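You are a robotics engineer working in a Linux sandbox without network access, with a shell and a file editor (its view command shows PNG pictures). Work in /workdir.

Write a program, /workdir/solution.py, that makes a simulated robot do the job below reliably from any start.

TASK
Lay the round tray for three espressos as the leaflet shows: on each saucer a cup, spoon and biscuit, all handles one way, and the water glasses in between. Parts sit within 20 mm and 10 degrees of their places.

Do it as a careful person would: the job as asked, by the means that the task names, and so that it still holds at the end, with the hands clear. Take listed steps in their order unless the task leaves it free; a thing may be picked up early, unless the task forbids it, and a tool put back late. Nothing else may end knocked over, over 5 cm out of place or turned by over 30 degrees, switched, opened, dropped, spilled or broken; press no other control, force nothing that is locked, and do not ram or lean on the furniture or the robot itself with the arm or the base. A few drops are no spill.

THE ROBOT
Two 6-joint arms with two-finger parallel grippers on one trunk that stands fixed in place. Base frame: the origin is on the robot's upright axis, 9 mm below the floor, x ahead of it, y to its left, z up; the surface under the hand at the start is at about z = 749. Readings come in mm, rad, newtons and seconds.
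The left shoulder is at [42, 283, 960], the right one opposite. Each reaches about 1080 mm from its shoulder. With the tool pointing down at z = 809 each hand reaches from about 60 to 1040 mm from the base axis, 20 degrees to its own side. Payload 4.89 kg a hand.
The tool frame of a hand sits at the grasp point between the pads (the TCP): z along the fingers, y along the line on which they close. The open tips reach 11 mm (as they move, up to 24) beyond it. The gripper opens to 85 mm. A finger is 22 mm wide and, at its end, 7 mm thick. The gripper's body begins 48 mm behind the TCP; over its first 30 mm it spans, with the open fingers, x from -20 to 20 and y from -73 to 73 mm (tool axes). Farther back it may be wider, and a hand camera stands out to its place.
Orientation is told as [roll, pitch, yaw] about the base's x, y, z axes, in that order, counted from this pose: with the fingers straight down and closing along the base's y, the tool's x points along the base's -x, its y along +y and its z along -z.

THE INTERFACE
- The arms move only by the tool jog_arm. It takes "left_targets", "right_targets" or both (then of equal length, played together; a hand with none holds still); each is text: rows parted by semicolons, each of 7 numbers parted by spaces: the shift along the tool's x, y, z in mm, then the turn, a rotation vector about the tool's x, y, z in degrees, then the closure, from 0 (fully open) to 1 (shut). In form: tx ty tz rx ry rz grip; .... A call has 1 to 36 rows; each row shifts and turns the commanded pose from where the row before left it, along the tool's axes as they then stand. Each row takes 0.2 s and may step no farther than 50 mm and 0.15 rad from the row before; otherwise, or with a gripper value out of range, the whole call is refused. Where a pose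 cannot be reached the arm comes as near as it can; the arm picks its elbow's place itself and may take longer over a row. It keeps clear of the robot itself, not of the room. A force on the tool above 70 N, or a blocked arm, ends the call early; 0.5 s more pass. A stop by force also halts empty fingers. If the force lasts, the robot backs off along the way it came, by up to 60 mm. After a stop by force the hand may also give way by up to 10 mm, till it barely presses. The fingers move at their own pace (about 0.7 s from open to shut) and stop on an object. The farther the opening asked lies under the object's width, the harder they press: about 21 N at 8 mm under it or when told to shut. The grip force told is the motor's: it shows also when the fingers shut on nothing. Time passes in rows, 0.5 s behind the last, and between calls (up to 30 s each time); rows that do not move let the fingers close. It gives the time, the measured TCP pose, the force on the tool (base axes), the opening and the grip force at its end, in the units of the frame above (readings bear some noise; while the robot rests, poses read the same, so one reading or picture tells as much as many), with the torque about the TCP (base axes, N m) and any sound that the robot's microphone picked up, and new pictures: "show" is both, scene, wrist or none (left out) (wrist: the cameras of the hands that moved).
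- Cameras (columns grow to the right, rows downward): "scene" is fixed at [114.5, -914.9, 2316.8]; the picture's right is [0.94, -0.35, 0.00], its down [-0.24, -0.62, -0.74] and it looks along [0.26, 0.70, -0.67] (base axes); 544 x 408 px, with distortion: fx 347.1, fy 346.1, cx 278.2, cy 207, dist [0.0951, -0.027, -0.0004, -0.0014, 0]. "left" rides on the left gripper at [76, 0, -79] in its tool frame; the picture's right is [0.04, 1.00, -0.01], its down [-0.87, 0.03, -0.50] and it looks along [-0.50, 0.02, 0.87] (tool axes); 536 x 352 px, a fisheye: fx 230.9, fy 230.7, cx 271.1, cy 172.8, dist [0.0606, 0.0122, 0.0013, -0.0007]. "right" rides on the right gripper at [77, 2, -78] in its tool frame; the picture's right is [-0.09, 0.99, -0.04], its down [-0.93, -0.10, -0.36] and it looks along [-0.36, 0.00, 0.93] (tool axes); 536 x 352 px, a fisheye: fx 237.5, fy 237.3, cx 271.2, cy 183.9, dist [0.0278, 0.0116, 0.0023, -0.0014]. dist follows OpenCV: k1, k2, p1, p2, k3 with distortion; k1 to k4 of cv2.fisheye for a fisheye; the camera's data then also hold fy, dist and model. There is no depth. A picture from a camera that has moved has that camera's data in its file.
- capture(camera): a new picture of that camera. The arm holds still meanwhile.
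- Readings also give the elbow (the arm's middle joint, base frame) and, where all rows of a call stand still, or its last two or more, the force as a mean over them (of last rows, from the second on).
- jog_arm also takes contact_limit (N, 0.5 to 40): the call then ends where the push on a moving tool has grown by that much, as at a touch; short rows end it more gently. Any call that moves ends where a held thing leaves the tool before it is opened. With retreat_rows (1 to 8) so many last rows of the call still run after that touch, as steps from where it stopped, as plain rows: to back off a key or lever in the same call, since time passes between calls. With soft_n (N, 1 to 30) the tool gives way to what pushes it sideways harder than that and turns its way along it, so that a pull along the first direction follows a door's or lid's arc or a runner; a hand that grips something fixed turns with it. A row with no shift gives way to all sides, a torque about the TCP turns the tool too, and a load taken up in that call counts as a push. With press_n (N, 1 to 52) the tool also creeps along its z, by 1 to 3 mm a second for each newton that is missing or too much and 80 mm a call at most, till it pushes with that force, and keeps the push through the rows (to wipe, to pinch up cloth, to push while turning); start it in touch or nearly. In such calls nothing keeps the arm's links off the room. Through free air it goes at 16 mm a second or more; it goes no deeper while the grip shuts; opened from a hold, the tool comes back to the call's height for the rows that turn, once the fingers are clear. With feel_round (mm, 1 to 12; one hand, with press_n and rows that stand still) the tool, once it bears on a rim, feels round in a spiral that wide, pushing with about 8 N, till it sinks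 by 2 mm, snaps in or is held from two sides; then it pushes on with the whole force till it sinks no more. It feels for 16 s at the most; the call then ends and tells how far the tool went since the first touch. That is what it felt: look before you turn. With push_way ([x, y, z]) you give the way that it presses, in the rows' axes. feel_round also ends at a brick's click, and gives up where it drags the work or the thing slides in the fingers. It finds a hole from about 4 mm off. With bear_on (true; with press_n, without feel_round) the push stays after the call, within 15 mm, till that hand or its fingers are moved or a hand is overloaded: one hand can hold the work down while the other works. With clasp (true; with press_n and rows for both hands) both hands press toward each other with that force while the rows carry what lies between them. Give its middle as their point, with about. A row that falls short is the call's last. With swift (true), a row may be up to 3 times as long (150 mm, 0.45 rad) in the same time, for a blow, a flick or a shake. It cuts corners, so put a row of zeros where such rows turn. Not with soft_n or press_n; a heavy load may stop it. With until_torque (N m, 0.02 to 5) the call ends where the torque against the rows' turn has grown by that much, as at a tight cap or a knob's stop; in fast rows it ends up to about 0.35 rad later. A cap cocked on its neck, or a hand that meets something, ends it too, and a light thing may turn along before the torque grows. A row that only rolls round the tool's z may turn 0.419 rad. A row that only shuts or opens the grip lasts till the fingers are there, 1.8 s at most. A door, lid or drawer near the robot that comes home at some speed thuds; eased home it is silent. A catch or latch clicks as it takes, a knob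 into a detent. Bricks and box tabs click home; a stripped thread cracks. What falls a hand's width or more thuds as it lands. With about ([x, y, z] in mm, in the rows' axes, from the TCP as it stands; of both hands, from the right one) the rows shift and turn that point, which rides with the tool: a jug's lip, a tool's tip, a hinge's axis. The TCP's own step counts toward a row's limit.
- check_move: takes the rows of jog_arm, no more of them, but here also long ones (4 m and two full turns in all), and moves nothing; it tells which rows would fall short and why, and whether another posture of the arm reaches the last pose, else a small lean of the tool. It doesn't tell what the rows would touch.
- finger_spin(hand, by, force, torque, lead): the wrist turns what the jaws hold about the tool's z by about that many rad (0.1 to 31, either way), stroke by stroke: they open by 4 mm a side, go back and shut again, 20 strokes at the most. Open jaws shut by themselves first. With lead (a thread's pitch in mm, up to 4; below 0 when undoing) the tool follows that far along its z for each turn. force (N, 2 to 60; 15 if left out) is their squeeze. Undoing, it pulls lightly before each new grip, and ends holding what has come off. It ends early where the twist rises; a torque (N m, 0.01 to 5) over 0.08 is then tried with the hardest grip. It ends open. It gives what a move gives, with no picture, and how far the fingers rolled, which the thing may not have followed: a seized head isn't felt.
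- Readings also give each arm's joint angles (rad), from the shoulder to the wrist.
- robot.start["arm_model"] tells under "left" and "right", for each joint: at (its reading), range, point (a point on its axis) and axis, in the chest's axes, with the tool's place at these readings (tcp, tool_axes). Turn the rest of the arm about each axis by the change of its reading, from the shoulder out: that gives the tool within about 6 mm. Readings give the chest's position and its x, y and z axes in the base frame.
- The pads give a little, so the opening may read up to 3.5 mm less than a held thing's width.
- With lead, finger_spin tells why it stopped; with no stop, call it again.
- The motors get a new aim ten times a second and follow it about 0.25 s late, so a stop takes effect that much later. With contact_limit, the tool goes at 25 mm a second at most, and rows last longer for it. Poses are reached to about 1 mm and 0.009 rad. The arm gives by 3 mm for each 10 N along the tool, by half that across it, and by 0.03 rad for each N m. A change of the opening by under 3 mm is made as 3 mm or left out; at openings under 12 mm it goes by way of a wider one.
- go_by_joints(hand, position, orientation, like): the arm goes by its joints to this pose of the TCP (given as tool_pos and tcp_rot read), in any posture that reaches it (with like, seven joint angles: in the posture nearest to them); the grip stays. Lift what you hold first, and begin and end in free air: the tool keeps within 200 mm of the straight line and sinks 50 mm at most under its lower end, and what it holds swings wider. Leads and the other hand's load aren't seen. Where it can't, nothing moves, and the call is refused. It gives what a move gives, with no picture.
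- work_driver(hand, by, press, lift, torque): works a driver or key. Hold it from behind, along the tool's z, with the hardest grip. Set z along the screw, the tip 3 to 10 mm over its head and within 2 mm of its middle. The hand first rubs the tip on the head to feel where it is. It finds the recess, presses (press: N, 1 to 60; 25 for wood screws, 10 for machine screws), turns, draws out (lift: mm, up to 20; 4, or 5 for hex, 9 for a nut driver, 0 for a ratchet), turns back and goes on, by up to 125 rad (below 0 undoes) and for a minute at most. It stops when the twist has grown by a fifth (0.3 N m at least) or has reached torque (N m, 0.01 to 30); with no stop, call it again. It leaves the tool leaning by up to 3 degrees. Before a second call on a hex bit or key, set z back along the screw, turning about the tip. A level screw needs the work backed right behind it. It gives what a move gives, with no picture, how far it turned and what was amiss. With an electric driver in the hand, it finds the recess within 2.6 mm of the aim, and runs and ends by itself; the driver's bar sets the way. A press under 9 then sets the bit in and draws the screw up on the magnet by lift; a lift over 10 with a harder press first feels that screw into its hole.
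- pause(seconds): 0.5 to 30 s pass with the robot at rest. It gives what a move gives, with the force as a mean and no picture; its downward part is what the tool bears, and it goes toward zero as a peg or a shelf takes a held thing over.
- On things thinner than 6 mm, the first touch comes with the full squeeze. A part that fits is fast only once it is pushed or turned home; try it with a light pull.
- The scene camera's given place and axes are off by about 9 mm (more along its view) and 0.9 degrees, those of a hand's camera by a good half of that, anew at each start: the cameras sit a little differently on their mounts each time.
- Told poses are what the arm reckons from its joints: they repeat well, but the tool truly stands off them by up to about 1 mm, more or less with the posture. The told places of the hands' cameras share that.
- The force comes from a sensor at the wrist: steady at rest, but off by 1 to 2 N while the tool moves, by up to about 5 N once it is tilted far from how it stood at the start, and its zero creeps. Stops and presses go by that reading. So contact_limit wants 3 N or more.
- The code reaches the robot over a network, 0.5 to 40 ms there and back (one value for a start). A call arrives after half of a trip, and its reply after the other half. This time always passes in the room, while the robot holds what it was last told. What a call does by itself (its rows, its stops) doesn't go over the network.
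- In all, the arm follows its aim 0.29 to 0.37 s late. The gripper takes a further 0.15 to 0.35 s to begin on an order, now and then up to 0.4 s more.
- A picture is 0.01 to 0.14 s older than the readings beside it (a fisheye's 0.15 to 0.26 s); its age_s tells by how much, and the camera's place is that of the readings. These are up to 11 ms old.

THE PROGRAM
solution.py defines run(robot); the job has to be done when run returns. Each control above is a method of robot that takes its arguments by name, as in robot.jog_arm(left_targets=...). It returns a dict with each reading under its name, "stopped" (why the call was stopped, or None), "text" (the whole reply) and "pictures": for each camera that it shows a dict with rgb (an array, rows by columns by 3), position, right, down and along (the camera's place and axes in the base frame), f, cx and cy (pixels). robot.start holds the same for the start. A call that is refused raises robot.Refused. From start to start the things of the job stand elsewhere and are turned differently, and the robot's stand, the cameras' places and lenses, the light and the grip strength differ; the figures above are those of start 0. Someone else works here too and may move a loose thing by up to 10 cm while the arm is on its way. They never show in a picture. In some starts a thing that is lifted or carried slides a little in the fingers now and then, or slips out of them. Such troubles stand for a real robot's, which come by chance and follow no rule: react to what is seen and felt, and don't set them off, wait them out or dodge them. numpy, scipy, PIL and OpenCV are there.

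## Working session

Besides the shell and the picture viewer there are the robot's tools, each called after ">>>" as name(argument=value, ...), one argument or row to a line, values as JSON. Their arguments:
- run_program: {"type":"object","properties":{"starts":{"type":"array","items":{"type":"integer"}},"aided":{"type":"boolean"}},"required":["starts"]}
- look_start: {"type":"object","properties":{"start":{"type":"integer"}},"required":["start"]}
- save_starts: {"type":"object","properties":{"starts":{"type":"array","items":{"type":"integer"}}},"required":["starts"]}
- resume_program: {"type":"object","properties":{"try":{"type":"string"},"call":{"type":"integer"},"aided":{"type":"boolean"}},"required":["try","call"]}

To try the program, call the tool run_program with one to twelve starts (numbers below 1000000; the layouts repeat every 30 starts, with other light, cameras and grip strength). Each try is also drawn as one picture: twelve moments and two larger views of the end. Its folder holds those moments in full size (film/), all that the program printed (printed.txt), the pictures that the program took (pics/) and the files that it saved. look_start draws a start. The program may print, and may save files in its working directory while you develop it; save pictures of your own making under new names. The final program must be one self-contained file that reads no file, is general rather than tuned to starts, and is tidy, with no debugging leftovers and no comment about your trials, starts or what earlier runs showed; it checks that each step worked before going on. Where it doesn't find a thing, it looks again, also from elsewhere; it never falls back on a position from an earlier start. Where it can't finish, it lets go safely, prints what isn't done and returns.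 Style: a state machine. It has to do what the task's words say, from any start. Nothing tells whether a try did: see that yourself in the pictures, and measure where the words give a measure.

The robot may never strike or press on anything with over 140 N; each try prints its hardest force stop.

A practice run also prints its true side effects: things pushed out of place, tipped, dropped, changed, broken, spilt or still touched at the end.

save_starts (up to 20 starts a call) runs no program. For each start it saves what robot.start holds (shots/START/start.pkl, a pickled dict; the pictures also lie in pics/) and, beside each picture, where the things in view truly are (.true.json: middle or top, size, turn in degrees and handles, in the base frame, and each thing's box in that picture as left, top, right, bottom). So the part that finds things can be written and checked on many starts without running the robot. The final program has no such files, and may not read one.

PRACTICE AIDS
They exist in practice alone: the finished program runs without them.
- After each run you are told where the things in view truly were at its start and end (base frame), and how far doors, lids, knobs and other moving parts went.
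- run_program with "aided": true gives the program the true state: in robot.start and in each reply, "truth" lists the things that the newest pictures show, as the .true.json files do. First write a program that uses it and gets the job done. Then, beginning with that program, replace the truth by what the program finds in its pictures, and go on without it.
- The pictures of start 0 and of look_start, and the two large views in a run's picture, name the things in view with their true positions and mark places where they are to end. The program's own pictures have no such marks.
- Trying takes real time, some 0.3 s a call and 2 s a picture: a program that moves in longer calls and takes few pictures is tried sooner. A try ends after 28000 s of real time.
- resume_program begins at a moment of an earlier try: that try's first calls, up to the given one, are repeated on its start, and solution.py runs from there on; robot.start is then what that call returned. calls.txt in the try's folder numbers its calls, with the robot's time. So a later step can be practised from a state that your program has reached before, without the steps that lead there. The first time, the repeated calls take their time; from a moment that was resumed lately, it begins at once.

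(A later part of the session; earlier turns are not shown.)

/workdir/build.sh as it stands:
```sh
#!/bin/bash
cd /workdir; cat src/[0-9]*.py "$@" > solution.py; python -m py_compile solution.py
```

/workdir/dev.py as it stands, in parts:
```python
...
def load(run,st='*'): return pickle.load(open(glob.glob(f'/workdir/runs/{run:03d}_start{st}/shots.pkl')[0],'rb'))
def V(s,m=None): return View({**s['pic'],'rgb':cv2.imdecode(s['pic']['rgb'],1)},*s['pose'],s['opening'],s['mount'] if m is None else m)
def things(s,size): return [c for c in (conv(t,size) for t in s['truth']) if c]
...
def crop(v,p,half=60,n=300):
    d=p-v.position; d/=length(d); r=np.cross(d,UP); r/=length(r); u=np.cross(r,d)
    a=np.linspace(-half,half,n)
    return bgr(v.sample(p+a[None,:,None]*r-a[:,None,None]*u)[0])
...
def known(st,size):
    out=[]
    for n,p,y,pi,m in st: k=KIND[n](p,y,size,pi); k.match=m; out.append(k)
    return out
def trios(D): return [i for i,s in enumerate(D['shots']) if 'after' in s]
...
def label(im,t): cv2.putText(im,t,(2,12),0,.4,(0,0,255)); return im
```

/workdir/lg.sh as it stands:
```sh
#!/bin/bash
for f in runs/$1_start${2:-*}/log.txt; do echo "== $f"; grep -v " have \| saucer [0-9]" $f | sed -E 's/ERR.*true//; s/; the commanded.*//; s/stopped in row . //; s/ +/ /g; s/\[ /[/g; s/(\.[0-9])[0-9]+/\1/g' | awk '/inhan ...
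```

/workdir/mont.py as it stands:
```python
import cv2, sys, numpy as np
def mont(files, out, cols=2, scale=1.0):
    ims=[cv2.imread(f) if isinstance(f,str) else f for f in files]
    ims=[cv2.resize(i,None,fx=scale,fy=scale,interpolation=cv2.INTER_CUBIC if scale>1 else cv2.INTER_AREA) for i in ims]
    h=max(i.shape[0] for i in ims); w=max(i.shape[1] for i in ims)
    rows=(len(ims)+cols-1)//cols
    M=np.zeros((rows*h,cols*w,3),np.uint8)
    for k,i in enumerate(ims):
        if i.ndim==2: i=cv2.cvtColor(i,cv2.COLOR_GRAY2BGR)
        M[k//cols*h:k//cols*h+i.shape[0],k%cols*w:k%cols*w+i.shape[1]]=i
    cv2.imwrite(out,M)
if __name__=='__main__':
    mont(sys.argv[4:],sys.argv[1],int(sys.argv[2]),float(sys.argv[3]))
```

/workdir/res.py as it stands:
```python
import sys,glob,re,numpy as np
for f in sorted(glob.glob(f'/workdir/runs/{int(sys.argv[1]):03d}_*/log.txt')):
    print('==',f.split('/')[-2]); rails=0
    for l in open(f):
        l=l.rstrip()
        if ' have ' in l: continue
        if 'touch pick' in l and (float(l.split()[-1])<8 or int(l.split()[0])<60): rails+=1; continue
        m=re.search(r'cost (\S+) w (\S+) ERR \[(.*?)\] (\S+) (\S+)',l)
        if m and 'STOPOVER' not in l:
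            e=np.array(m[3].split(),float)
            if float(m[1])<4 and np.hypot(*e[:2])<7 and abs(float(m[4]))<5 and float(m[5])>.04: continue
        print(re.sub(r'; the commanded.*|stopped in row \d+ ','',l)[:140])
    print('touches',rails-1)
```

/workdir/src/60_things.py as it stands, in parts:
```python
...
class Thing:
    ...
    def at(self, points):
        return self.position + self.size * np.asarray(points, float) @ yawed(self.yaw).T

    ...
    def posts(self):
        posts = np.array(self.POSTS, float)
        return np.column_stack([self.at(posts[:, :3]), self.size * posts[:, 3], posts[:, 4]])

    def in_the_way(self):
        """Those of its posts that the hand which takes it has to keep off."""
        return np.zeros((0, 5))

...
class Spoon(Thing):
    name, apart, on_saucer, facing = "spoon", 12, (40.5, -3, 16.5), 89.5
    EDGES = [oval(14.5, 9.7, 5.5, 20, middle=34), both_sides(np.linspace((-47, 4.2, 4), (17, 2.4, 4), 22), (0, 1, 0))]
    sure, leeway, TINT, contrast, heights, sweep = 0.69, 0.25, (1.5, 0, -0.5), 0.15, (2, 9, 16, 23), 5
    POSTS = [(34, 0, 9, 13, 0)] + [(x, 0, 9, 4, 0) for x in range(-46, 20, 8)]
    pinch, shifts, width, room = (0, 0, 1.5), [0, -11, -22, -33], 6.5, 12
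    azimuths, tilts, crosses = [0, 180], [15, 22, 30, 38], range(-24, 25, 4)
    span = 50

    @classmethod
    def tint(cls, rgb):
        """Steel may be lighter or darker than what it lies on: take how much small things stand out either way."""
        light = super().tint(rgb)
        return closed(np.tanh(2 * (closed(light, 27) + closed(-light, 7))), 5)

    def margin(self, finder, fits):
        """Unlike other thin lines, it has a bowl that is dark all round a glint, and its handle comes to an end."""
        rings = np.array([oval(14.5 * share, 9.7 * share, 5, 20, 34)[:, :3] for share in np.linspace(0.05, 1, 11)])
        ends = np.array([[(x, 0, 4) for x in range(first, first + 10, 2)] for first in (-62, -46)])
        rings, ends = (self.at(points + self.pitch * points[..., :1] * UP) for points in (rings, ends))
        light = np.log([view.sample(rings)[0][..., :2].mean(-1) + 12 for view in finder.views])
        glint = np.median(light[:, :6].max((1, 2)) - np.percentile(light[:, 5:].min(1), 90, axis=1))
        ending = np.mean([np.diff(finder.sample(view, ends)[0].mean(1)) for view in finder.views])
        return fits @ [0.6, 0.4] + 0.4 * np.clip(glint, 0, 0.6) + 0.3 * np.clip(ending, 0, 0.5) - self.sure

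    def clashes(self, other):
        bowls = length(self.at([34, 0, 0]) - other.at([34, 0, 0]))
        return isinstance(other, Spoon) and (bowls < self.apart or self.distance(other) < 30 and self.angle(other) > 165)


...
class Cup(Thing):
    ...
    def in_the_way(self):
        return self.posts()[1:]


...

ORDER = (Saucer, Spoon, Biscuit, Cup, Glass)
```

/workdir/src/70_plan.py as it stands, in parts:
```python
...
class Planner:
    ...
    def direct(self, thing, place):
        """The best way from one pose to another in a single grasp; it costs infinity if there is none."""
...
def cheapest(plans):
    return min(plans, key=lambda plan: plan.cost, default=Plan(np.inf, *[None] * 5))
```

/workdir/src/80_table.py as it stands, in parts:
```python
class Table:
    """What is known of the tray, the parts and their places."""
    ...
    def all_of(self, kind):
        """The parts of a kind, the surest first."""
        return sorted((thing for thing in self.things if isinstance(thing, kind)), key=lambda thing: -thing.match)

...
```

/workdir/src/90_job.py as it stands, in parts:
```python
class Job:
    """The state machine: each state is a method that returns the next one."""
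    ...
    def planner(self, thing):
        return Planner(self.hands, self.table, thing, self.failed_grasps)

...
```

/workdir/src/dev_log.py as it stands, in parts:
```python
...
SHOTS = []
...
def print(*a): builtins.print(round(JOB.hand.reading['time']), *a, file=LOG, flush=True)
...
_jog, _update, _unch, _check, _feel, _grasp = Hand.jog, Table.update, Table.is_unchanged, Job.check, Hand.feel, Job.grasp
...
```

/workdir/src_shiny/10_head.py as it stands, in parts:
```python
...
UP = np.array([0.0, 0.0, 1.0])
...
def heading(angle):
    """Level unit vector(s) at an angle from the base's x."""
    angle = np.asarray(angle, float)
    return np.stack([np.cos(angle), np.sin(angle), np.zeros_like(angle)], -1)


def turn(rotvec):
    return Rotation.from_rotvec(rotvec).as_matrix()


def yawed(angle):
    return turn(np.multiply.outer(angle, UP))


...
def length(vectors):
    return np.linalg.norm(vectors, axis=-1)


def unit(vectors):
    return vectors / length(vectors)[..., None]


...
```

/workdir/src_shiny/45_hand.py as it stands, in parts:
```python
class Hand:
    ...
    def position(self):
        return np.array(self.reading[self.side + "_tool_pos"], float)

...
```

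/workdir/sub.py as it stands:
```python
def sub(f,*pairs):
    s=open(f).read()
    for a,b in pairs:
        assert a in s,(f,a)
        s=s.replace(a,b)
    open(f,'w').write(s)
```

```bash
cd /workdir; python res.py 21
```

```text
== 021_start209
335 spoon 0 right cost 0.5 w -0.4 ERR [-5.9 -1.1 -1.5] 6.9 0.39
370 spoon 0 right cost 0.9 w -0.4 ERR [-5.4 -2.2 -0.3] 7.1 0.4
725 cup 2 right cost 0.0 w -0.1 ERR [ 0.9 -1.1  0.4] -5.2 0.21
894 END cpu 119 heading -8.8
touches 1
== 021_start210
556 grasp: the fingers did not get the spoon
631    gone 122 spoon [ 872.3 -254.9  765.7]
631    new 122 spoon [ 852.6 -270.2  764.6] 0.35
684    gone 132 biscuit [ 834.7 -374.2  769.2]
1116 END cpu 221 heading 5.6
touches 1
== 021_start211
408 grasp: the fingers did not get the spoon
634 cup STOPOVER right cost 1.6 w -0.1 ERR [0.8 1.8 0.7] -1.0 0.3
958 END cpu 130 heading -1.6
touches 0
== 021_start212
352 spoon 0 right cost 0.7 w -0.5 ERR [-6.1 -2.5 -1. ] 7.6 0.32
536    gone 84 biscuit [ 789.5 -402.7  767.8]
581    gone 91 biscuit [ 849.8 -394.5  763.7]
910 END cpu 115 heading -1.6
touches 2
== 021_start213
319    STOP (right hand): the held thing left the tool
319 carry: the right hand did not arrive: (right hand): the held thing left the tool
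328    new 53 spoon [ 756.1 -326.8  760.9] 0.18
353 grasp: the fingers did not get the spoon
396    touch put 1.7
622 biscuit 2 right cost 4.4 w 0.2 ERR [ 3.9 -0.3 -3.8] 1.4 0.33
675    gone 116 biscuit [ 912.4 -586.4  751.1]
699    touch put 0.9
813    STOP (right hand): the held thing left the tool
813 carry: the right hand did not arrive: (right hand): the held thing left the tool
821    new 141 glass [ 824.9 -456.5  755.6] 0.44
939 END cpu 137 heading -12.2
touches 1
== 021_start214
326 spoon 0 right cost 0.5 w -0.4 ERR [-3.6 -2.5 -1.5] 6.3 0.34
614 cup 1 right cost 0.1 w 0.3 ERR [ 0.8  0.7 -0.4] -10.8 0.29
759    changed 129 glass
767    gone 130 glass [ 894.3 -262.4  753.9]
767    new 130 glass [ 942.7 -285.   753. ] 0.43
879 END cpu 118 heading -2.2
touches 0
== 021_start215
340 spoon 0 right cost 0.5 w -0.3 ERR [-5.9 -2.9 -2.2] 10.5 0.28
874 END cpu 112 heading -13.6
touches 0
== 021_start216
436    touch put 3.4
444 spoon 2 right cost 1.8 w -2.9 ERR [-4.  -0.  -0.8] 16.5 0.35
668    STOP (right hand): the held thing left the tool
668 carry: the right hand did not arrive: (right hand): the held thing left the tool
677    new 113 cup [ 897.2 -408.4  759. ] 0.32
820    STOP (right hand): the held thing left the tool
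820 carry: the right hand did not arrive: (right hand): the held thing left the tool
1436 Not done: the glass is missing or out of place at 1 of its 3 places.
1436 END cpu 377 heading -14.4
touches 1
```

View /workdir/runs/021_start216/film.png

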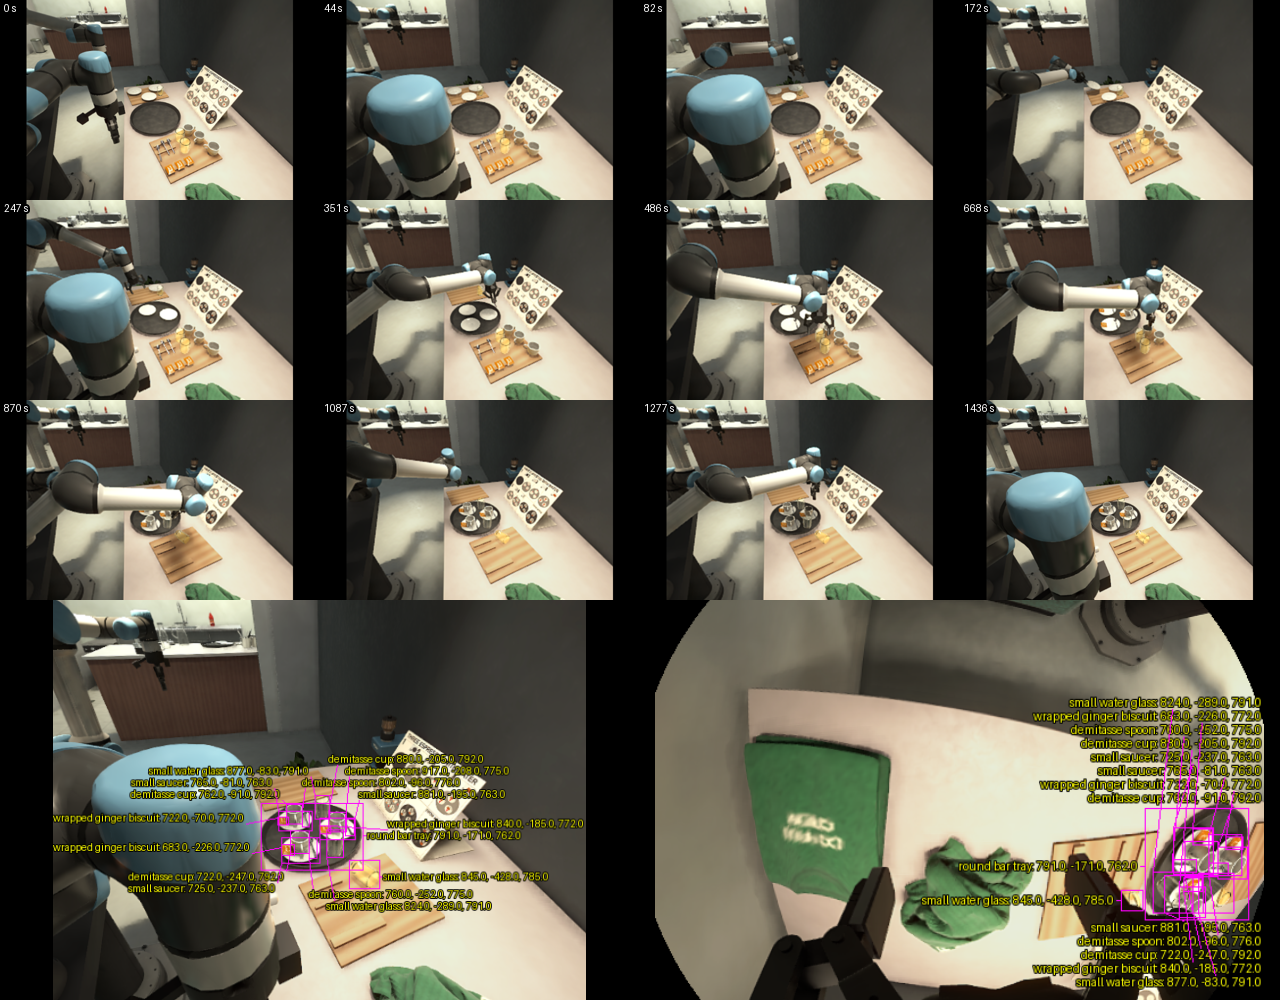

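```bash
cd /workdir && for f in runs/021_*/log.txt; do grep -h "^[0-9]* \(spoon\|cup\) [0-9]" $f | sed -E 's/ +/ /g; s/^[0-9]+ //; s/cost [^ ]+ w [^ ]+ ERR \[.*\]//; s/ [^ ]+$//; s/spoon /s/; s/cup /c/; s/ right /R/; s/ left /L/' | tr '\n' '|'; echo; done
cat > t29.py <<'EOF'
from dev import *
np.set_printoptions(precision=2)
ims=[]
D=load(21,216); S=D['shots']; p=np.array([845,-428,785.])
for i in [i for i in trios(D) if S[i]['time']>820 and length((S[i]['target']-p)[:2])<110][:2]: ims+=[label(crop(V(s),p,70,220),f'{i}') for s in S[i:i+3]]
for st,t in ((210,556),(211,408),(213,353),(216,425)):
    D=load(21,st); S=D['shots']; h=[i for i,s in enumerate(S) if s['tag']=='hover' and s['time']<t][-1]; p=S[h]['target']; k=min((k for k in known(S[h]['before'],D['tray'][2]) if k.name=='spoon'),key=lambda k:length(k.position-p))
    print(st,h,p-[0,0,D['tray'][0][2]],np.degrees(k.yaw),k.pitch)
    ims+=[label(crop(V(s),p+5*UP,70,220),f'{st}') for s in (S[h-2],S[h],S[h+2])]
mont(ims,'v/a.png',6)
EOF
python t29.py; grep -B3 -A1 "did not get the spoon" runs/021_*/log.txt | cut -c10-120
```

```text
s0R 6.9|s0R 7.1|s1R 2.1|s2R 0.9|c0R -1.2|c1R -4.2|c2R -5.2|
s0R 3.8|s1R 2.4|s2R -0.1|c0R -1.6|c1R -1.6|c2R -1.6|
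s0R 1.6|s1R 0.7|s2R -0.3|c0L -0.4|c1R -0.4|c2R 0.6|
s0R 7.6|s0L 1.9|s1R 0.7|s2R 2.8|c0R -1.4|c1R -1.4|c2R -0.4|
s0R 2.9|s1R 2.9|s2R 0.5|c0R 1.2|c1R -1.8|c2R 3.2|
s0R 6.3|s1R 1.6|s2R 1.9|c0R -0.8|c1R -10.8|c1R -2.8|c2R 0.2|
s0R 10.5|s0R 2.1|s1R 2.3|s2R 1.0|c0R -0.4|c1R 4.6|c2R 1.6|
s0R 3.2|s1R 1.4|s2R 16.5|s2R 3.5|c0R 0.4|c1R 0.4|c2R 0.4|
210 107 [ 824.67 -242.42   19.89] 103.61111111111113 0.08750000000000001
211 66 [ 846.56 -262.14   18.25] 84.77777777777779 0.1
213 59 [ 788.6  -382.77   17.89] 62.46296296296297 0.10000000000000002
216 70 [ 761.29 -452.4    17.86] 84.31481481481481 0.1
start210/log.txt-431 saucer 1 left cost 1.2 w 3.0 ERR [-1.5 -0.4  0.7] 0.0 0.4
start210/log.txt-479 saucer 2 left cost 1.3 w 3.0 ERR [-0.3  2.1  0.7] 0.0 0.4
start210/log.txt-530 spoon 0 right cost 0.7 w -0.2 ERR [-0.2 -1.1 -1.6] 3.8 0.22
start210/log.txt:556 grasp: the fingers did not get the spoon
start210/log.txt-606 spoon 1 right cost 0.9 w -0.2 ERR [-0.6 -0.8 -0.5] 2.4 0.21

start211/log.txt-293 saucer 2 left cost 0.7 w 2.0 ERR [ 1.9 -1.6  0.4] 0.0 0.44
start211/log.txt-344 spoon 0 right cost 0.7 w -0.7 ERR [-2.6 -2.7  0.4] 1.6 0.35
start211/log.txt-387 spoon 1 right cost 0.6 w -0.3 ERR [-2.2  0.6 -0.7] 0.7 0.27
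start211/log.txt:408 grasp: the fingers did not get the spoon
start211/log.txt-454 spoon 2 right cost 1.1 w 0.1 ERR [-3.2 -1.2  0.4] -0.3 0.32

start213/log.txt-319    STOP stopped in row 6 (right hand): the held thing left the tool; the commanded pose is
start213/log.txt-319 carry: the right hand did not arrive: stopped in row 6 (right hand): the held thing left t
start213/log.txt-328    new 53 spoon [ 756.1 -326.8  760.9] 0.18
start213/log.txt:353 grasp: the fingers did not get the spoon
start213/log.txt-396    touch put 1.7
```

View /workdir/v/a.png

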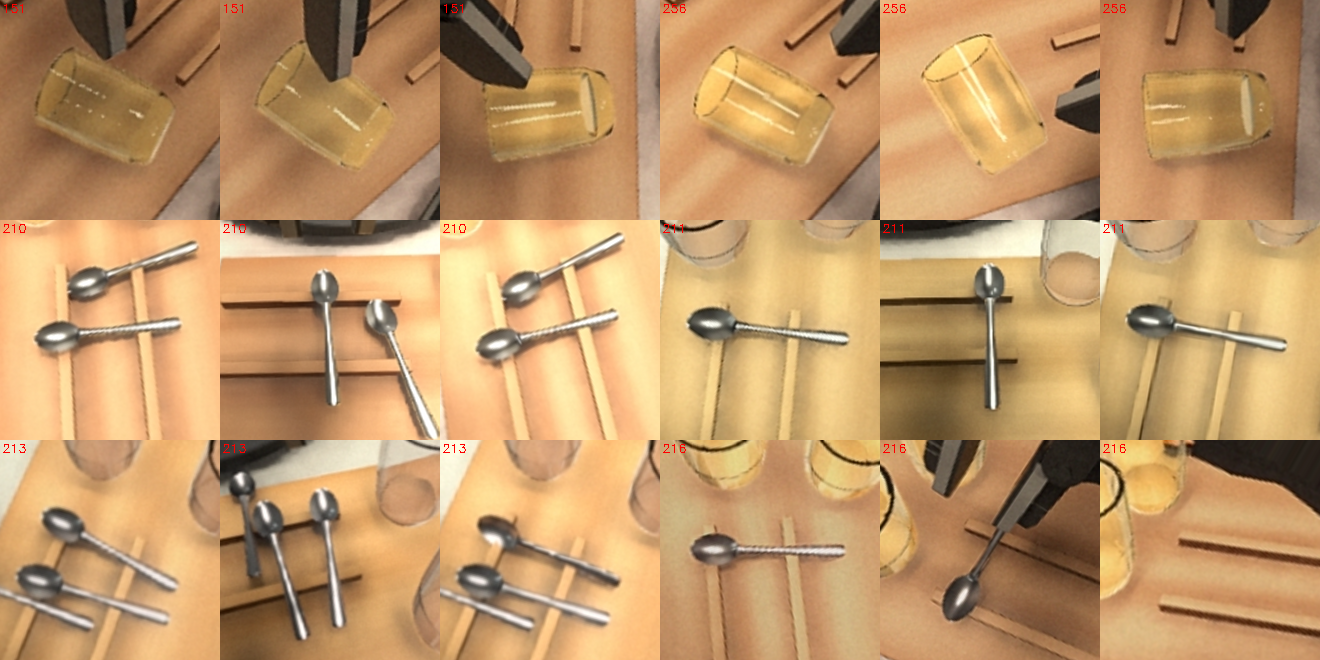

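```bash
cd /workdir && cp -r src src_021
python - <<'EOF'
from sub import sub
sub('src/60_things.py',("(0, 0, 1.5), [0, -11","(0, 0, -1), [0, -11"),
('''ORDER = (Saucer''','''class Fallen(Thing):
    """A cup or glass on its side, its mouth toward its own x. With a pitch, it is a place to stand it up."""

    tall, heights, sweep = True, (0, 5, 10), 6
    bite, room, azimuths, tilts, span, sag, drop = 6, 22, [0], range(-45, 46, 5), 45, 28, -4.0

    def grasps(self):
        offsets, frames, awkward = super().grasps()
        if not self.pitch:
            return offsets, frames, awkward
        foot, mouth = self.size * np.array(self.AXIS)
        righting = turn([0, -np.arccos(unit(mouth - foot)[2]), 0])
        return (offsets - foot) @ righting.T, righting @ frames, awkward


class FallenCup(Fallen):
    name, AXIS = "fallen cup", [(-27, 0, 21), (27, 0, 28.7)]
    POSTS = [(-14, 0, 52, 27, 0), (14, 0, 58, 31, 0), (8, 0, 15, 44, 0)]
    pinch, width = (0, 0, 25), 51


class FallenGlass(Fallen):
    name, AXIS = "fallen glass", [(-37, 0, 22), (37, 0, 27)]
    POSTS = [(-22, 0, 48, 26, 0), (0, 0, 52, 26, 0), (22, 0, 54, 30, 0)]
    pinch, width = (-3, 0, 24.5), 49


ORDER = (Saucer'''))
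EOF
cat > src/dev_lay.py <<'EOF'


rng = np.random.default_rng(int(time.time() * 1000) % 100000)
N = [0]; LYING = []
def next_place(self):
    N[0] += 1; t = self.table
    if N[0] > 24: return self.finish
    self.slot = Glass, N[0]
    fallen = t.all_of(Fallen); plans = []
    if fallen and self.tries[fallen[0]] < 1:
        thing = fallen[0]; self.tries[thing] += 1; P = self.planner(thing)
        plans = [P.direct(thing, type(thing)(self.home, y, t.size, 1)) for y in np.arange(6) * 1.047]
    else:
        for _ in range(40):
            up = t.all_of((Cup, Glass)[rng.random() < .6]); up = [u for u in up if u.position[1] < t.tray.position[1]] or up
            if not up: continue
            up = up[rng.integers(len(up))]; K = FallenCup if type(up) is Cup else FallenGlass
            P = self.planner(up); P.posts = np.vstack([P.posts, up.in_the_way()])
            where = rng.integers(4)
            p = [t.tray.at(rng.uniform(0, 110) * heading(rng.uniform(0, 7)) + 5 * UP), up.position, up.position + [-40, 0, 0], t.tray.at([rng.uniform(-120, 60), rng.uniform(-560, -500), 0])][where]
            place = K(p, rng.uniform(0, 7), t.size); own = place.posts()[:, None]; others = P.posts[P.posts[:, 3] < 50][:len(P.posts[P.posts[:, 3] < 50]) - len(up.in_the_way())]
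            if not (length(own[..., :2] - others[:, :2]) > own[..., 3] + others[:, 3]).all(): continue
            plans = [P.direct(K(up.position, y, t.size, 1), place) for y in np.arange(8) * .785]
            if cheapest(plans).cost < 4: break
        self.home = up.position; t.things.remove(up); t.things.append(cheapest(plans).thing)
    self.plan = cheapest(plans); self.place = self.plan.place
    print('try', self.plan.thing.name, 'RIGHT' if self.place.pitch else 'lay', self.place.position, round(np.degrees(self.place.yaw)), 'cost', round(self.plan.cost, 1))
    return self.reach if self.plan.hand else self.next_place
Job.next_place = next_place
Table.is_unchanged = lambda *a: True
def check(self):
    p = self.plan.place
    if p.pitch: self.table.things.remove(p)
    r = _check(self)
    T = min((t for s in SHOTS[-3:] for t in s['truth'] if p.name[7:] in t['name']), key=lambda t: length(t['centre'][:2] - p.position[:2]))
    print('   w', self.w, 'moved', (T['centre'] - p.position) @ yawed(p.yaw), 'tilt', T['tilt'], T['size'])
    if not p.pitch:
        d = (T['centre'] - p.position) @ yawed(p.yaw)
        if 'glass' in p.name: p.position[:2] = T['centre'][:2]; p.yaw += d[1] / 360
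        SHOTS[-3]['lying'] = (p.name, p.position.copy(), p.yaw, T)
    return r
Job.check = check
EOF
./build.sh src/dev_log.py src/dev_lay.py; python -c "
from dev import *
D=load(18,127); print([t for t in D['shots'][30]['truth']][0])"
```

```text
{'name': 'round bar tray', 'centre': [787.0, 146.0, 756.0], 'size': [375.0, 375.0, 27.0], 'yaw': -80.0, 'tilt': 0, 'foot_top_z': [742.0, 769.0]}
```

>>> run_program(
  starts=[211,213,205,207],
  aided=true,
)

```text
start 211: the program ran to its end; ended at 426 s after 193 calls; force stops 0; side effects: none; picture: runs/022_start211/film.png
truly, at the start (base frame, mm): round bar tray middle [801.0, 34.0, 754.0], turned -170.0 degrees; small saucer middle [665.0, 408.0, 760.0], turned 92.0 degrees; demitasse cup middle [1028.0, -219.0, 779.0], turned -8.0 degrees; demitasse spoon middle [764.0, -254.0, 763.0], turned 85.0 degrees; wrapped ginger biscuit middle [735.0, -381.0, 764.0], turned 101.0 degrees; small water glass middle [915.0, -222.0, 789.0], turned -81.0 degrees; small saucer middle [782.0, 316.0, 760.0], turned -93.0 degrees; demitasse cup middle [1016.0, -324.0, 779.0], turned -60.0 degrees; demitasse spoon middle [806.0, -258.0, 763.0], turned 85.0 degrees; wrapped ginger biscuit middle [810.0, -367.0, 764.0], turned 85.0 degrees; small water glass middle [935.0, -304.0, 789.0], turned 7.0 degrees; small saucer middle [865.0, 445.0, 760.0], turned 120.0 degrees; demitasse cup middle [1006.0, -419.0, 779.0], turned -39.0 degrees; demitasse spoon middle [848.0, -262.0, 763.0], turned 85.0 degrees; wrapped ginger biscuit middle [870.0, -378.0, 764.0], turned -88.0 degrees; small water glass middle [907.0, 333.0, 789.0], turned -19.0 degrees
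truly, at the end (base frame, mm): round bar tray middle [801.0, 34.0, 754.0], turned -170.0 degrees; small saucer middle [665.0, 408.0, 760.0], turned 92.0 degrees; demitasse cup middle [1027.0, -221.0, 779.0], turned -9.0 degrees; demitasse spoon middle [764.0, -254.0, 763.0], turned 85.0 degrees; wrapped ginger biscuit middle [735.0, -381.0, 764.0], turned 101.0 degrees; small water glass middle [840.0, 59.0, 772.0], turned 115.0 degrees; small saucer middle [781.0, 315.0, 760.0], turned -89.0 degrees; demitasse cup middle [1016.0, -324.0, 779.0], turned -60.0 degrees; demitasse spoon middle [806.0, -258.0, 763.0], turned 85.0 degrees; wrapped ginger biscuit middle [810.0, -367.0, 764.0], turned 85.0 degrees; small water glass middle [694.0, -544.0, 767.0], turned 123.0 degrees; small saucer middle [864.0, 447.0, 760.0], turned 120.0 degrees; demitasse cup middle [1006.0, -417.0, 779.0], turned -38.0 degrees; demitasse spoon middle [848.0, -262.0, 763.0], turned 85.0 degrees; wrapped ginger biscuit middle [870.0, -378.0, 764.0], turned -88.0 degrees; small water glass middle [948.0, 282.0, 776.0], turned -35.0 degrees

start 213: the program ran to its end; ended at 999 s after 465 calls; force stops 0; side effects: none; picture: runs/022_start213/film.png
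truly, at the start (base frame, mm): round bar tray middle [799.0, -97.0, 759.0], turned -106.0 degrees; small saucer middle [781.0, 298.0, 765.0], turned 51.0 degrees; demitasse cup middle [966.0, -395.0, 783.0], turned -35.0 degrees; demitasse spoon middle [725.0, -362.0, 769.0], turned 76.0 degrees; wrapped ginger biscuit middle [672.0, -470.0, 770.0], turned 71.0 degrees; small water glass middle [863.0, -377.0, 793.0], turned -10.0 degrees; small saucer middle [848.0, 161.0, 765.0], turned -80.0 degrees; demitasse cup middle [925.0, -469.0, 783.0], turned -2.0 degrees; demitasse spoon middle [758.0, -374.0, 769.0], turned 75.0 degrees; wrapped ginger biscuit middle [724.0, -488.0, 770.0], turned 71.0 degrees; small water glass middle [824.0, -459.0, 793.0], turned -6.0 degrees; small saucer middle [990.0, 261.0, 765.0], turned -159.0 degrees; demitasse cup middle [883.0, -547.0, 783.0], turned -114.0 degrees; demitasse spoon middle [789.0, -383.0, 769.0], turned 62.0 degrees; wrapped ginger biscuit middle [776.0, -506.0, 770.0], turned 71.0 degrees; small water glass middle [996.0, 99.0, 793.0], turned -177.0 degrees
truly, at the end (base frame, mm): round bar tray middle [799.0, -97.0, 759.0], turned -106.0 degrees; small saucer middle [781.0, 298.0, 765.0], turned 51.0 degrees; demitasse cup middle [966.0, -395.0, 783.0], turned -35.0 degrees; demitasse spoon middle [725.0, -362.0, 769.0], turned 76.0 degrees; wrapped ginger biscuit middle [672.0, -470.0, 770.0], turned 71.0 degrees; small water glass middle [713.0, -640.0, 772.0], turned -174.0 degrees; small saucer middle [848.0, 161.0, 765.0], turned -80.0 degrees; demitasse cup middle [925.0, -469.0, 783.0], turned -2.0 degrees; demitasse spoon middle [758.0, -373.0, 769.0], turned 75.0 degrees; wrapped ginger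 biscuit middle [724.0, -488.0, 770.0], turned 71.0 degrees; small water glass middle [555.0, -616.0, 772.0], turned 157.0 degrees; small saucer middle [990.0, 261.0, 765.0], turned -159.0 degrees; demitasse cup middle [789.0, -550.0, 778.0], turned -175.0 degrees; demitasse spoon middle [789.0, -383.0, 769.0], turned 62.0 degrees; wrapped ginger biscuit middle [774.0, -503.0, 770.0], turned 58.0 degrees; small water glass middle [996.0, 100.0, 793.0], turned 80.0 degrees

start 205: the program ran to its end; ended at 658 s after 310 calls; force stops 0; side effects: none; picture: runs/022_start205/film.png
truly, at the start (base frame, mm): round bar tray middle [802.0, -22.0, 746.0], turned -84.0 degrees; small saucer middle [755.0, 412.0, 752.0], turned 78.0 degrees; demitasse cup middle [977.0, -290.0, 772.0], turned -63.0 degrees; demitasse spoon middle [710.0, -327.0, 757.0], turned 88.0 degrees; wrapped ginger biscuit middle [706.0, -439.0, 758.0], turned -92.0 degrees; small water glass middle [863.0, -284.0, 783.0], turned -49.0 degrees; small saucer middle [846.0, 259.0, 752.0], turned -111.0 degrees; demitasse cup middle [965.0, -381.0, 772.0], turned -42.0 degrees; demitasse spoon middle [750.0, -321.0, 756.0], turned 86.0 degrees; wrapped ginger biscuit middle [760.0, -451.0, 758.0], turned -101.0 degrees; small water glass middle [848.0, -359.0, 783.0], turned -82.0 degrees; small saucer middle [946.0, 363.0, 752.0], turned 73.0 degrees; demitasse cup middle [979.0, -477.0, 772.0], turned -53.0 degrees; demitasse spoon middle [801.0, -331.0, 757.0], turned 88.0 degrees; wrapped ginger biscuit middle [828.0, -444.0, 758.0], turned -92.0 degrees; small water glass middle [970.0, 247.0, 782.0], turned 124.0 degrees
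truly, at the end (base frame, mm): round bar tray middle [802.0, -22.0, 746.0], turned -84.0 degrees; small saucer middle [755.0, 412.0, 752.0], turned 78.0 degrees; demitasse cup middle [976.0, -290.0, 772.0], turned -63.0 degrees; demitasse spoon middle [710.0, -327.0, 757.0], turned 88.0 degrees; wrapped ginger biscuit middle [706.0, -439.0, 758.0], turned -92.0 degrees; small water glass middle [794.0, -19.0, 765.0], turned -149.0 degrees; small saucer middle [846.0, 259.0, 752.0], turned -111.0 degrees; demitasse cup middle [965.0, -382.0, 772.0], turned -42.0 degrees; demitasse spoon middle [750.0, -321.0, 756.0], turned 86.0 degrees; wrapped ginger biscuit middle [760.0, -451.0, 758.0], turned -101.0 degrees; small water glass middle [763.0, -652.0, 760.0], turned -126.0 degrees; small saucer middle [946.0, 363.0, 752.0], turned 73.0 degrees; demitasse cup middle [980.0, -477.0, 772.0], turned -53.0 degrees; demitasse spoon middle [801.0, -331.0, 757.0], turned 88.0 degrees; wrapped ginger biscuit middle [828.0, -445.0, 758.0], turned -92.0 degrees; small water glass middle [969.0, 250.0, 770.0], turned -2.0 degrees

start 207: the program ran to its end; ended at 312 s after 146 calls; force stops 0; side effects: none; picture: runs/022_start207/film.png
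truly, at the start (base frame, mm): round bar tray middle [816.0, -44.0, 754.0], turned -94.0 degrees; small saucer middle [730.0, 329.0, 761.0], turned -57.0 degrees; demitasse cup middle [928.0, -284.0, 779.0], turned -148.0 degrees; demitasse spoon middle [685.0, -334.0, 764.0], turned 97.0 degrees; wrapped ginger biscuit middle [689.0, -458.0, 765.0], turned 92.0 degrees; small water glass middle [835.0, -285.0, 790.0], turned -140.0 degrees; small saucer middle [834.0, 221.0, 761.0], turned 106.0 degrees; demitasse cup middle [956.0, -371.0, 779.0], turned -27.0 degrees; demitasse spoon middle [724.0, -337.0, 764.0], turned 91.0 degrees; wrapped ginger biscuit middle [749.0, -456.0, 765.0], turned 92.0 degrees; small water glass middle [865.0, -353.0, 790.0], turned -128.0 degrees; small saucer middle [924.0, 339.0, 761.0], turned -89.0 degrees; demitasse cup middle [956.0, -451.0, 779.0], turned 110.0 degrees; demitasse spoon middle [767.0, -337.0, 764.0], turned 85.0 degrees; wrapped ginger biscuit middle [808.0, -454.0, 765.0], turned 92.0 degrees; small water glass middle [958.0, 238.0, 790.0], turned 162.0 degrees
truly, at the end (base frame, mm): round bar tray middle [816.0, -44.0, 754.0], turned -94.0 degrees; small saucer middle [730.0, 329.0, 761.0], turned -57.0 degrees; demitasse cup middle [928.0, -284.0, 779.0], turned -148.0 degrees; demitasse spoon middle [685.0, -334.0, 764.0], turned 97.0 degrees; wrapped ginger biscuit middle [689.0, -458.0, 765.0], turned 92.0 degrees; small water glass middle [792.0, -39.0, 773.0], turned 66.0 degrees; small saucer middle [834.0, 220.0, 761.0], turned 107.0 degrees; demitasse cup middle [956.0, -371.0, 779.0], turned -27.0 degrees; demitasse spoon middle [724.0, -337.0, 764.0], turned 91.0 degrees; wrapped ginger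 biscuit middle [749.0, -456.0, 765.0], turned 92.0 degrees; small water glass middle [825.0, -354.0, 777.0], turned -146.0 degrees; small saucer middle [925.0, 341.0, 761.0], turned -89.0 degrees; demitasse cup middle [605.0, -495.0, 764.0], turned 117.0 degrees; demitasse spoon middle [767.0, -337.0, 764.0], turned 85.0 degrees; wrapped ginger biscuit middle [808.0, -454.0, 765.0], turned 92.0 degrees; small water glass middle [926.0, 244.0, 783.0], turned 53.0 degrees
```

```bash
cd /workdir && for f in runs/022_*/log.txt; do echo == $f; grep -v " have \|Not done\|gone\|new \|SEEN" $f | sed -E 's/ +/ /g; s/^[0-9]+ //; s/try fallen //; s/; the commanded.*//; s/(lay|RIGHT) \[[^]]*\]/\1/' | awk '/^(glass|cup)/{printf "\n"} {printf "%s ", $0}' | cut -c1-150 | head -16; echo; done
```

```text
== runs/022_start205/log.txt
touch pick 11.1 
glass lay 149 cost 0.3 w 1.2 moved [ 0.8 4.1 26.9] tilt 88 [58.0, 56.0, 79.0] 
glass RIGHT 60 cost 0.3 w 2.3 moved [-0.8 1.5 39.5] tilt 0 [58.0, 56.0, 79.0] 
glass lay 154 cost 0.3 w 1.9 moved [ 2.2 -1.1 26.5] tilt 88 [58.0, 56.0, 79.0] 
glass RIGHT 60 cost 0.2 touch put 5.7 w 2.3 moved [-0.1 -0.7 40.6] tilt 0 [58.0, 56.0, 79.0] 
glass lay 274 cost 0.3 w 1.6 moved [ 4.9 -87.7 26.9] tilt 88 [58.0, 56.0, 79.0] 
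glass RIGHT 60 cost 0.4 w 1.2 moved [ 0.1 -2.5 40.3] tilt 0 [58.0, 56.0, 79.0] 
glass lay 226 cost 0.3 w 2.3 moved [-0.2 3.7 26.9] tilt 88 [58.0, 56.0, 79.0] 
glass RIGHT 60 cost 0.3 w 2.3 moved [-0.5 -0.3 39.9] tilt 0 [58.0, 56.0, 79.0] 
cup lay 169 cost 1.8 grasp: the fingers did not get the fallen cup 
cup RIGHT 60 cost 2.4 grasp: the fingers did not get the fallen cup 
glass lay 125 cost 0.3 w 2.3 moved [-0.3 3.3 26.5] tilt 88 [58.0, 56.0, 79.0] 
cup lay 250 cost 0.5 grasp: the fingers did not get the fallen cup 
glass lay 152 cost 0.3 touch put 8.8 w 1.2 moved [12.5 41. 26.9] tilt 88 [58.0, 56.0, 79.0] 
glass lay 233 cost 0.5 w 2.3 moved [-1.4 -3. 26.9] tilt 88 [58.0, 56.0, 79.0] 
cup lay 234 cost 2.4 grasp: the fingers did not get the fallen cup Traceback (most recent call last):  File "solution.py", line 1366, in run  JOB.run(

== runs/022_start207/log.txt
touch pick 11.4 
cup lay 256 cost 3.4 touch put 7.1 w 5.7 moved [-32.5 -60.9 23. ] tilt 78 [85.0, 60.0, 57.0] 
cup RIGHT 60 cost 0.0 grasp: the fingers did not get the fallen cup 
glass lay 155 cost 0.2 w 1.3 moved [ 0.7 0.1 27.8] tilt 88 [57.0, 55.0, 78.0] 
glass lay 318 cost 0.9 w 2.1 moved [ 1.8 -1.1 28.5] tilt 88 [57.0, 55.0, 78.0] 
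glass lay 141 cost 3.5 w 1.7 moved [ -2.7 -10.7 31.9] tilt 74 [57.0, 55.0, 78.0] Traceback (most recent call last):  File "solution.py", line 1366, in

== runs/022_start211/log.txt
touch pick 11.9 
glass lay 212 cost 0.6 w 2.5 moved [-0.2 -7.9 26.8] tilt 88 [58.0, 56.0, 79.0] 
glass RIGHT 60 cost 2.4 w 2.1 moved [-2. -0.5 39.2] tilt 0 [58.0, 56.0, 79.0] 
cup lay 300 cost 2.3 grasp: the fingers did not get the fallen cup 
cup RIGHT 60 cost 2.4 grasp: the fingers did not get the fallen cup 
glass lay 202 cost 0.4 w 2.5 moved [-0.2 1.2 26.5] tilt 88 [58.0, 56.0, 79.0] 
glass lay 204 cost 0.5 w 1.7 moved [ 0.9 6.3 26.8] tilt 88 [58.0, 56.0, 79.0] 
cup lay 167 cost 0.5 grasp: the fingers did not get the fallen cup 
glass lay 53 cost 1.3 w 2.1 moved [ 6.5 -97.2 26.2] tilt 88 [58.0, 56.0, 79.0] Traceback (most recent call last):  File "solution.py", line 1366, in r

== runs/022_start213/log.txt
touch pick 12.8 
glass lay 105 cost 0.3 w 1.4 moved [-1. -2. 25.9] tilt 88 [54.0, 53.0, 75.0] 
glass RIGHT 0 cost 1.3 w 2.2 moved [-1.4 0.2 36.9] tilt 0 [54.0, 53.0, 75.0] 
glass lay 62 cost 1.1 touch pick 17.3 reach: the hand met something on its way to the fallen glass 
glass RIGHT 300 cost 0.4 w 2.2 moved [ 1.5 0.5 36.2] tilt 0 [54.0, 53.0, 75.0] 
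glass lay 244 cost 0.3 w 2.6 moved [-0.1 1.3 25.9] tilt 88 [54.0, 53.0, 75.0] 
glass RIGHT 0 cost 1.3 w 2.6 moved [-1.6 -0.8 36.1] tilt 0 [54.0, 53.0, 75.0] 
glass lay 145 cost 0.3 w 2.6 moved [ 0.7 1.5 25.9] tilt 88 [54.0, 53.0, 75.0] 
glass RIGHT 0 cost 1.3 w 2.6 moved [-0.3 -1.4 37.3] tilt 0 [54.0, 53.0, 75.0] 
glass lay 236 cost 0.3 w 2.6 moved [ 0.1 -0.1 24.9] tilt 88 [54.0, 53.0, 75.0] 
glass RIGHT 0 cost 1.3 w 3.0 moved [ 0.3 0.5 36.9] tilt 0 [54.0, 53.0, 75.0] 
glass lay 273 cost 0.4 w 2.6 moved [ 0.9 0.3 25.9] tilt 88 [54.0, 53.0, 75.0] 
glass RIGHT 300 cost 0.5 w 2.2 moved [ 0.2 -0.2 36.2] tilt 0 [54.0, 53.0, 75.0] 
cup lay 292 cost 3.6 touch put 9.4 w 5.1 moved [ -7.1 -56.5 21.6] tilt 78 [81.0, 58.0, 55.0] 
cup RIGHT 60 cost 0.1 carry: the fallen cup slipped out 
glass lay 295 cost 0.4 w 2.6 moved [ 0.9 -29.9 25.9] tilt 88 [54.0, 53.0, 75.0] 
```

```bash
cd /workdir; cat > t30.py <<'EOF'
from dev import *
np.set_printoptions(precision=2)
L=[]
for st in (205,207,211,213):
    D=load(22,st); S=D['shots']
    for i,s in enumerate(S):
        if 'lying' in s: L.append((st,i,S[i:i+3],D['tray'],*s['lying']))
D=load(21,216); S=D['shots']
for i in (151,256): L.append((216,i,S[i:i+3],D['tray'],'fallen glass',np.array([845,-428,759.]),-1.3,dict(centre=[845,-428,785.],tilt=88)))
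pickle.dump(L,open('v/L.pkl','wb')); print(len(L),Counter(l[4] for l in L))
ims=[]
sel=[l for l in L if 'cup' in l[4]][:3]+[l for l in L if 'glass' in l[4]][::2][:9]
for l in sel: ims+=[label(crop(V(s),np.array(l[7]['centre']),65,150),f'{l[0]} {l[1]}') for s in l[2]]
mont(ims,'v/a.png',9)
EOF
python t30.py
```

```text
28 Counter({'fallen glass': 26, 'fallen cup': 2})
```

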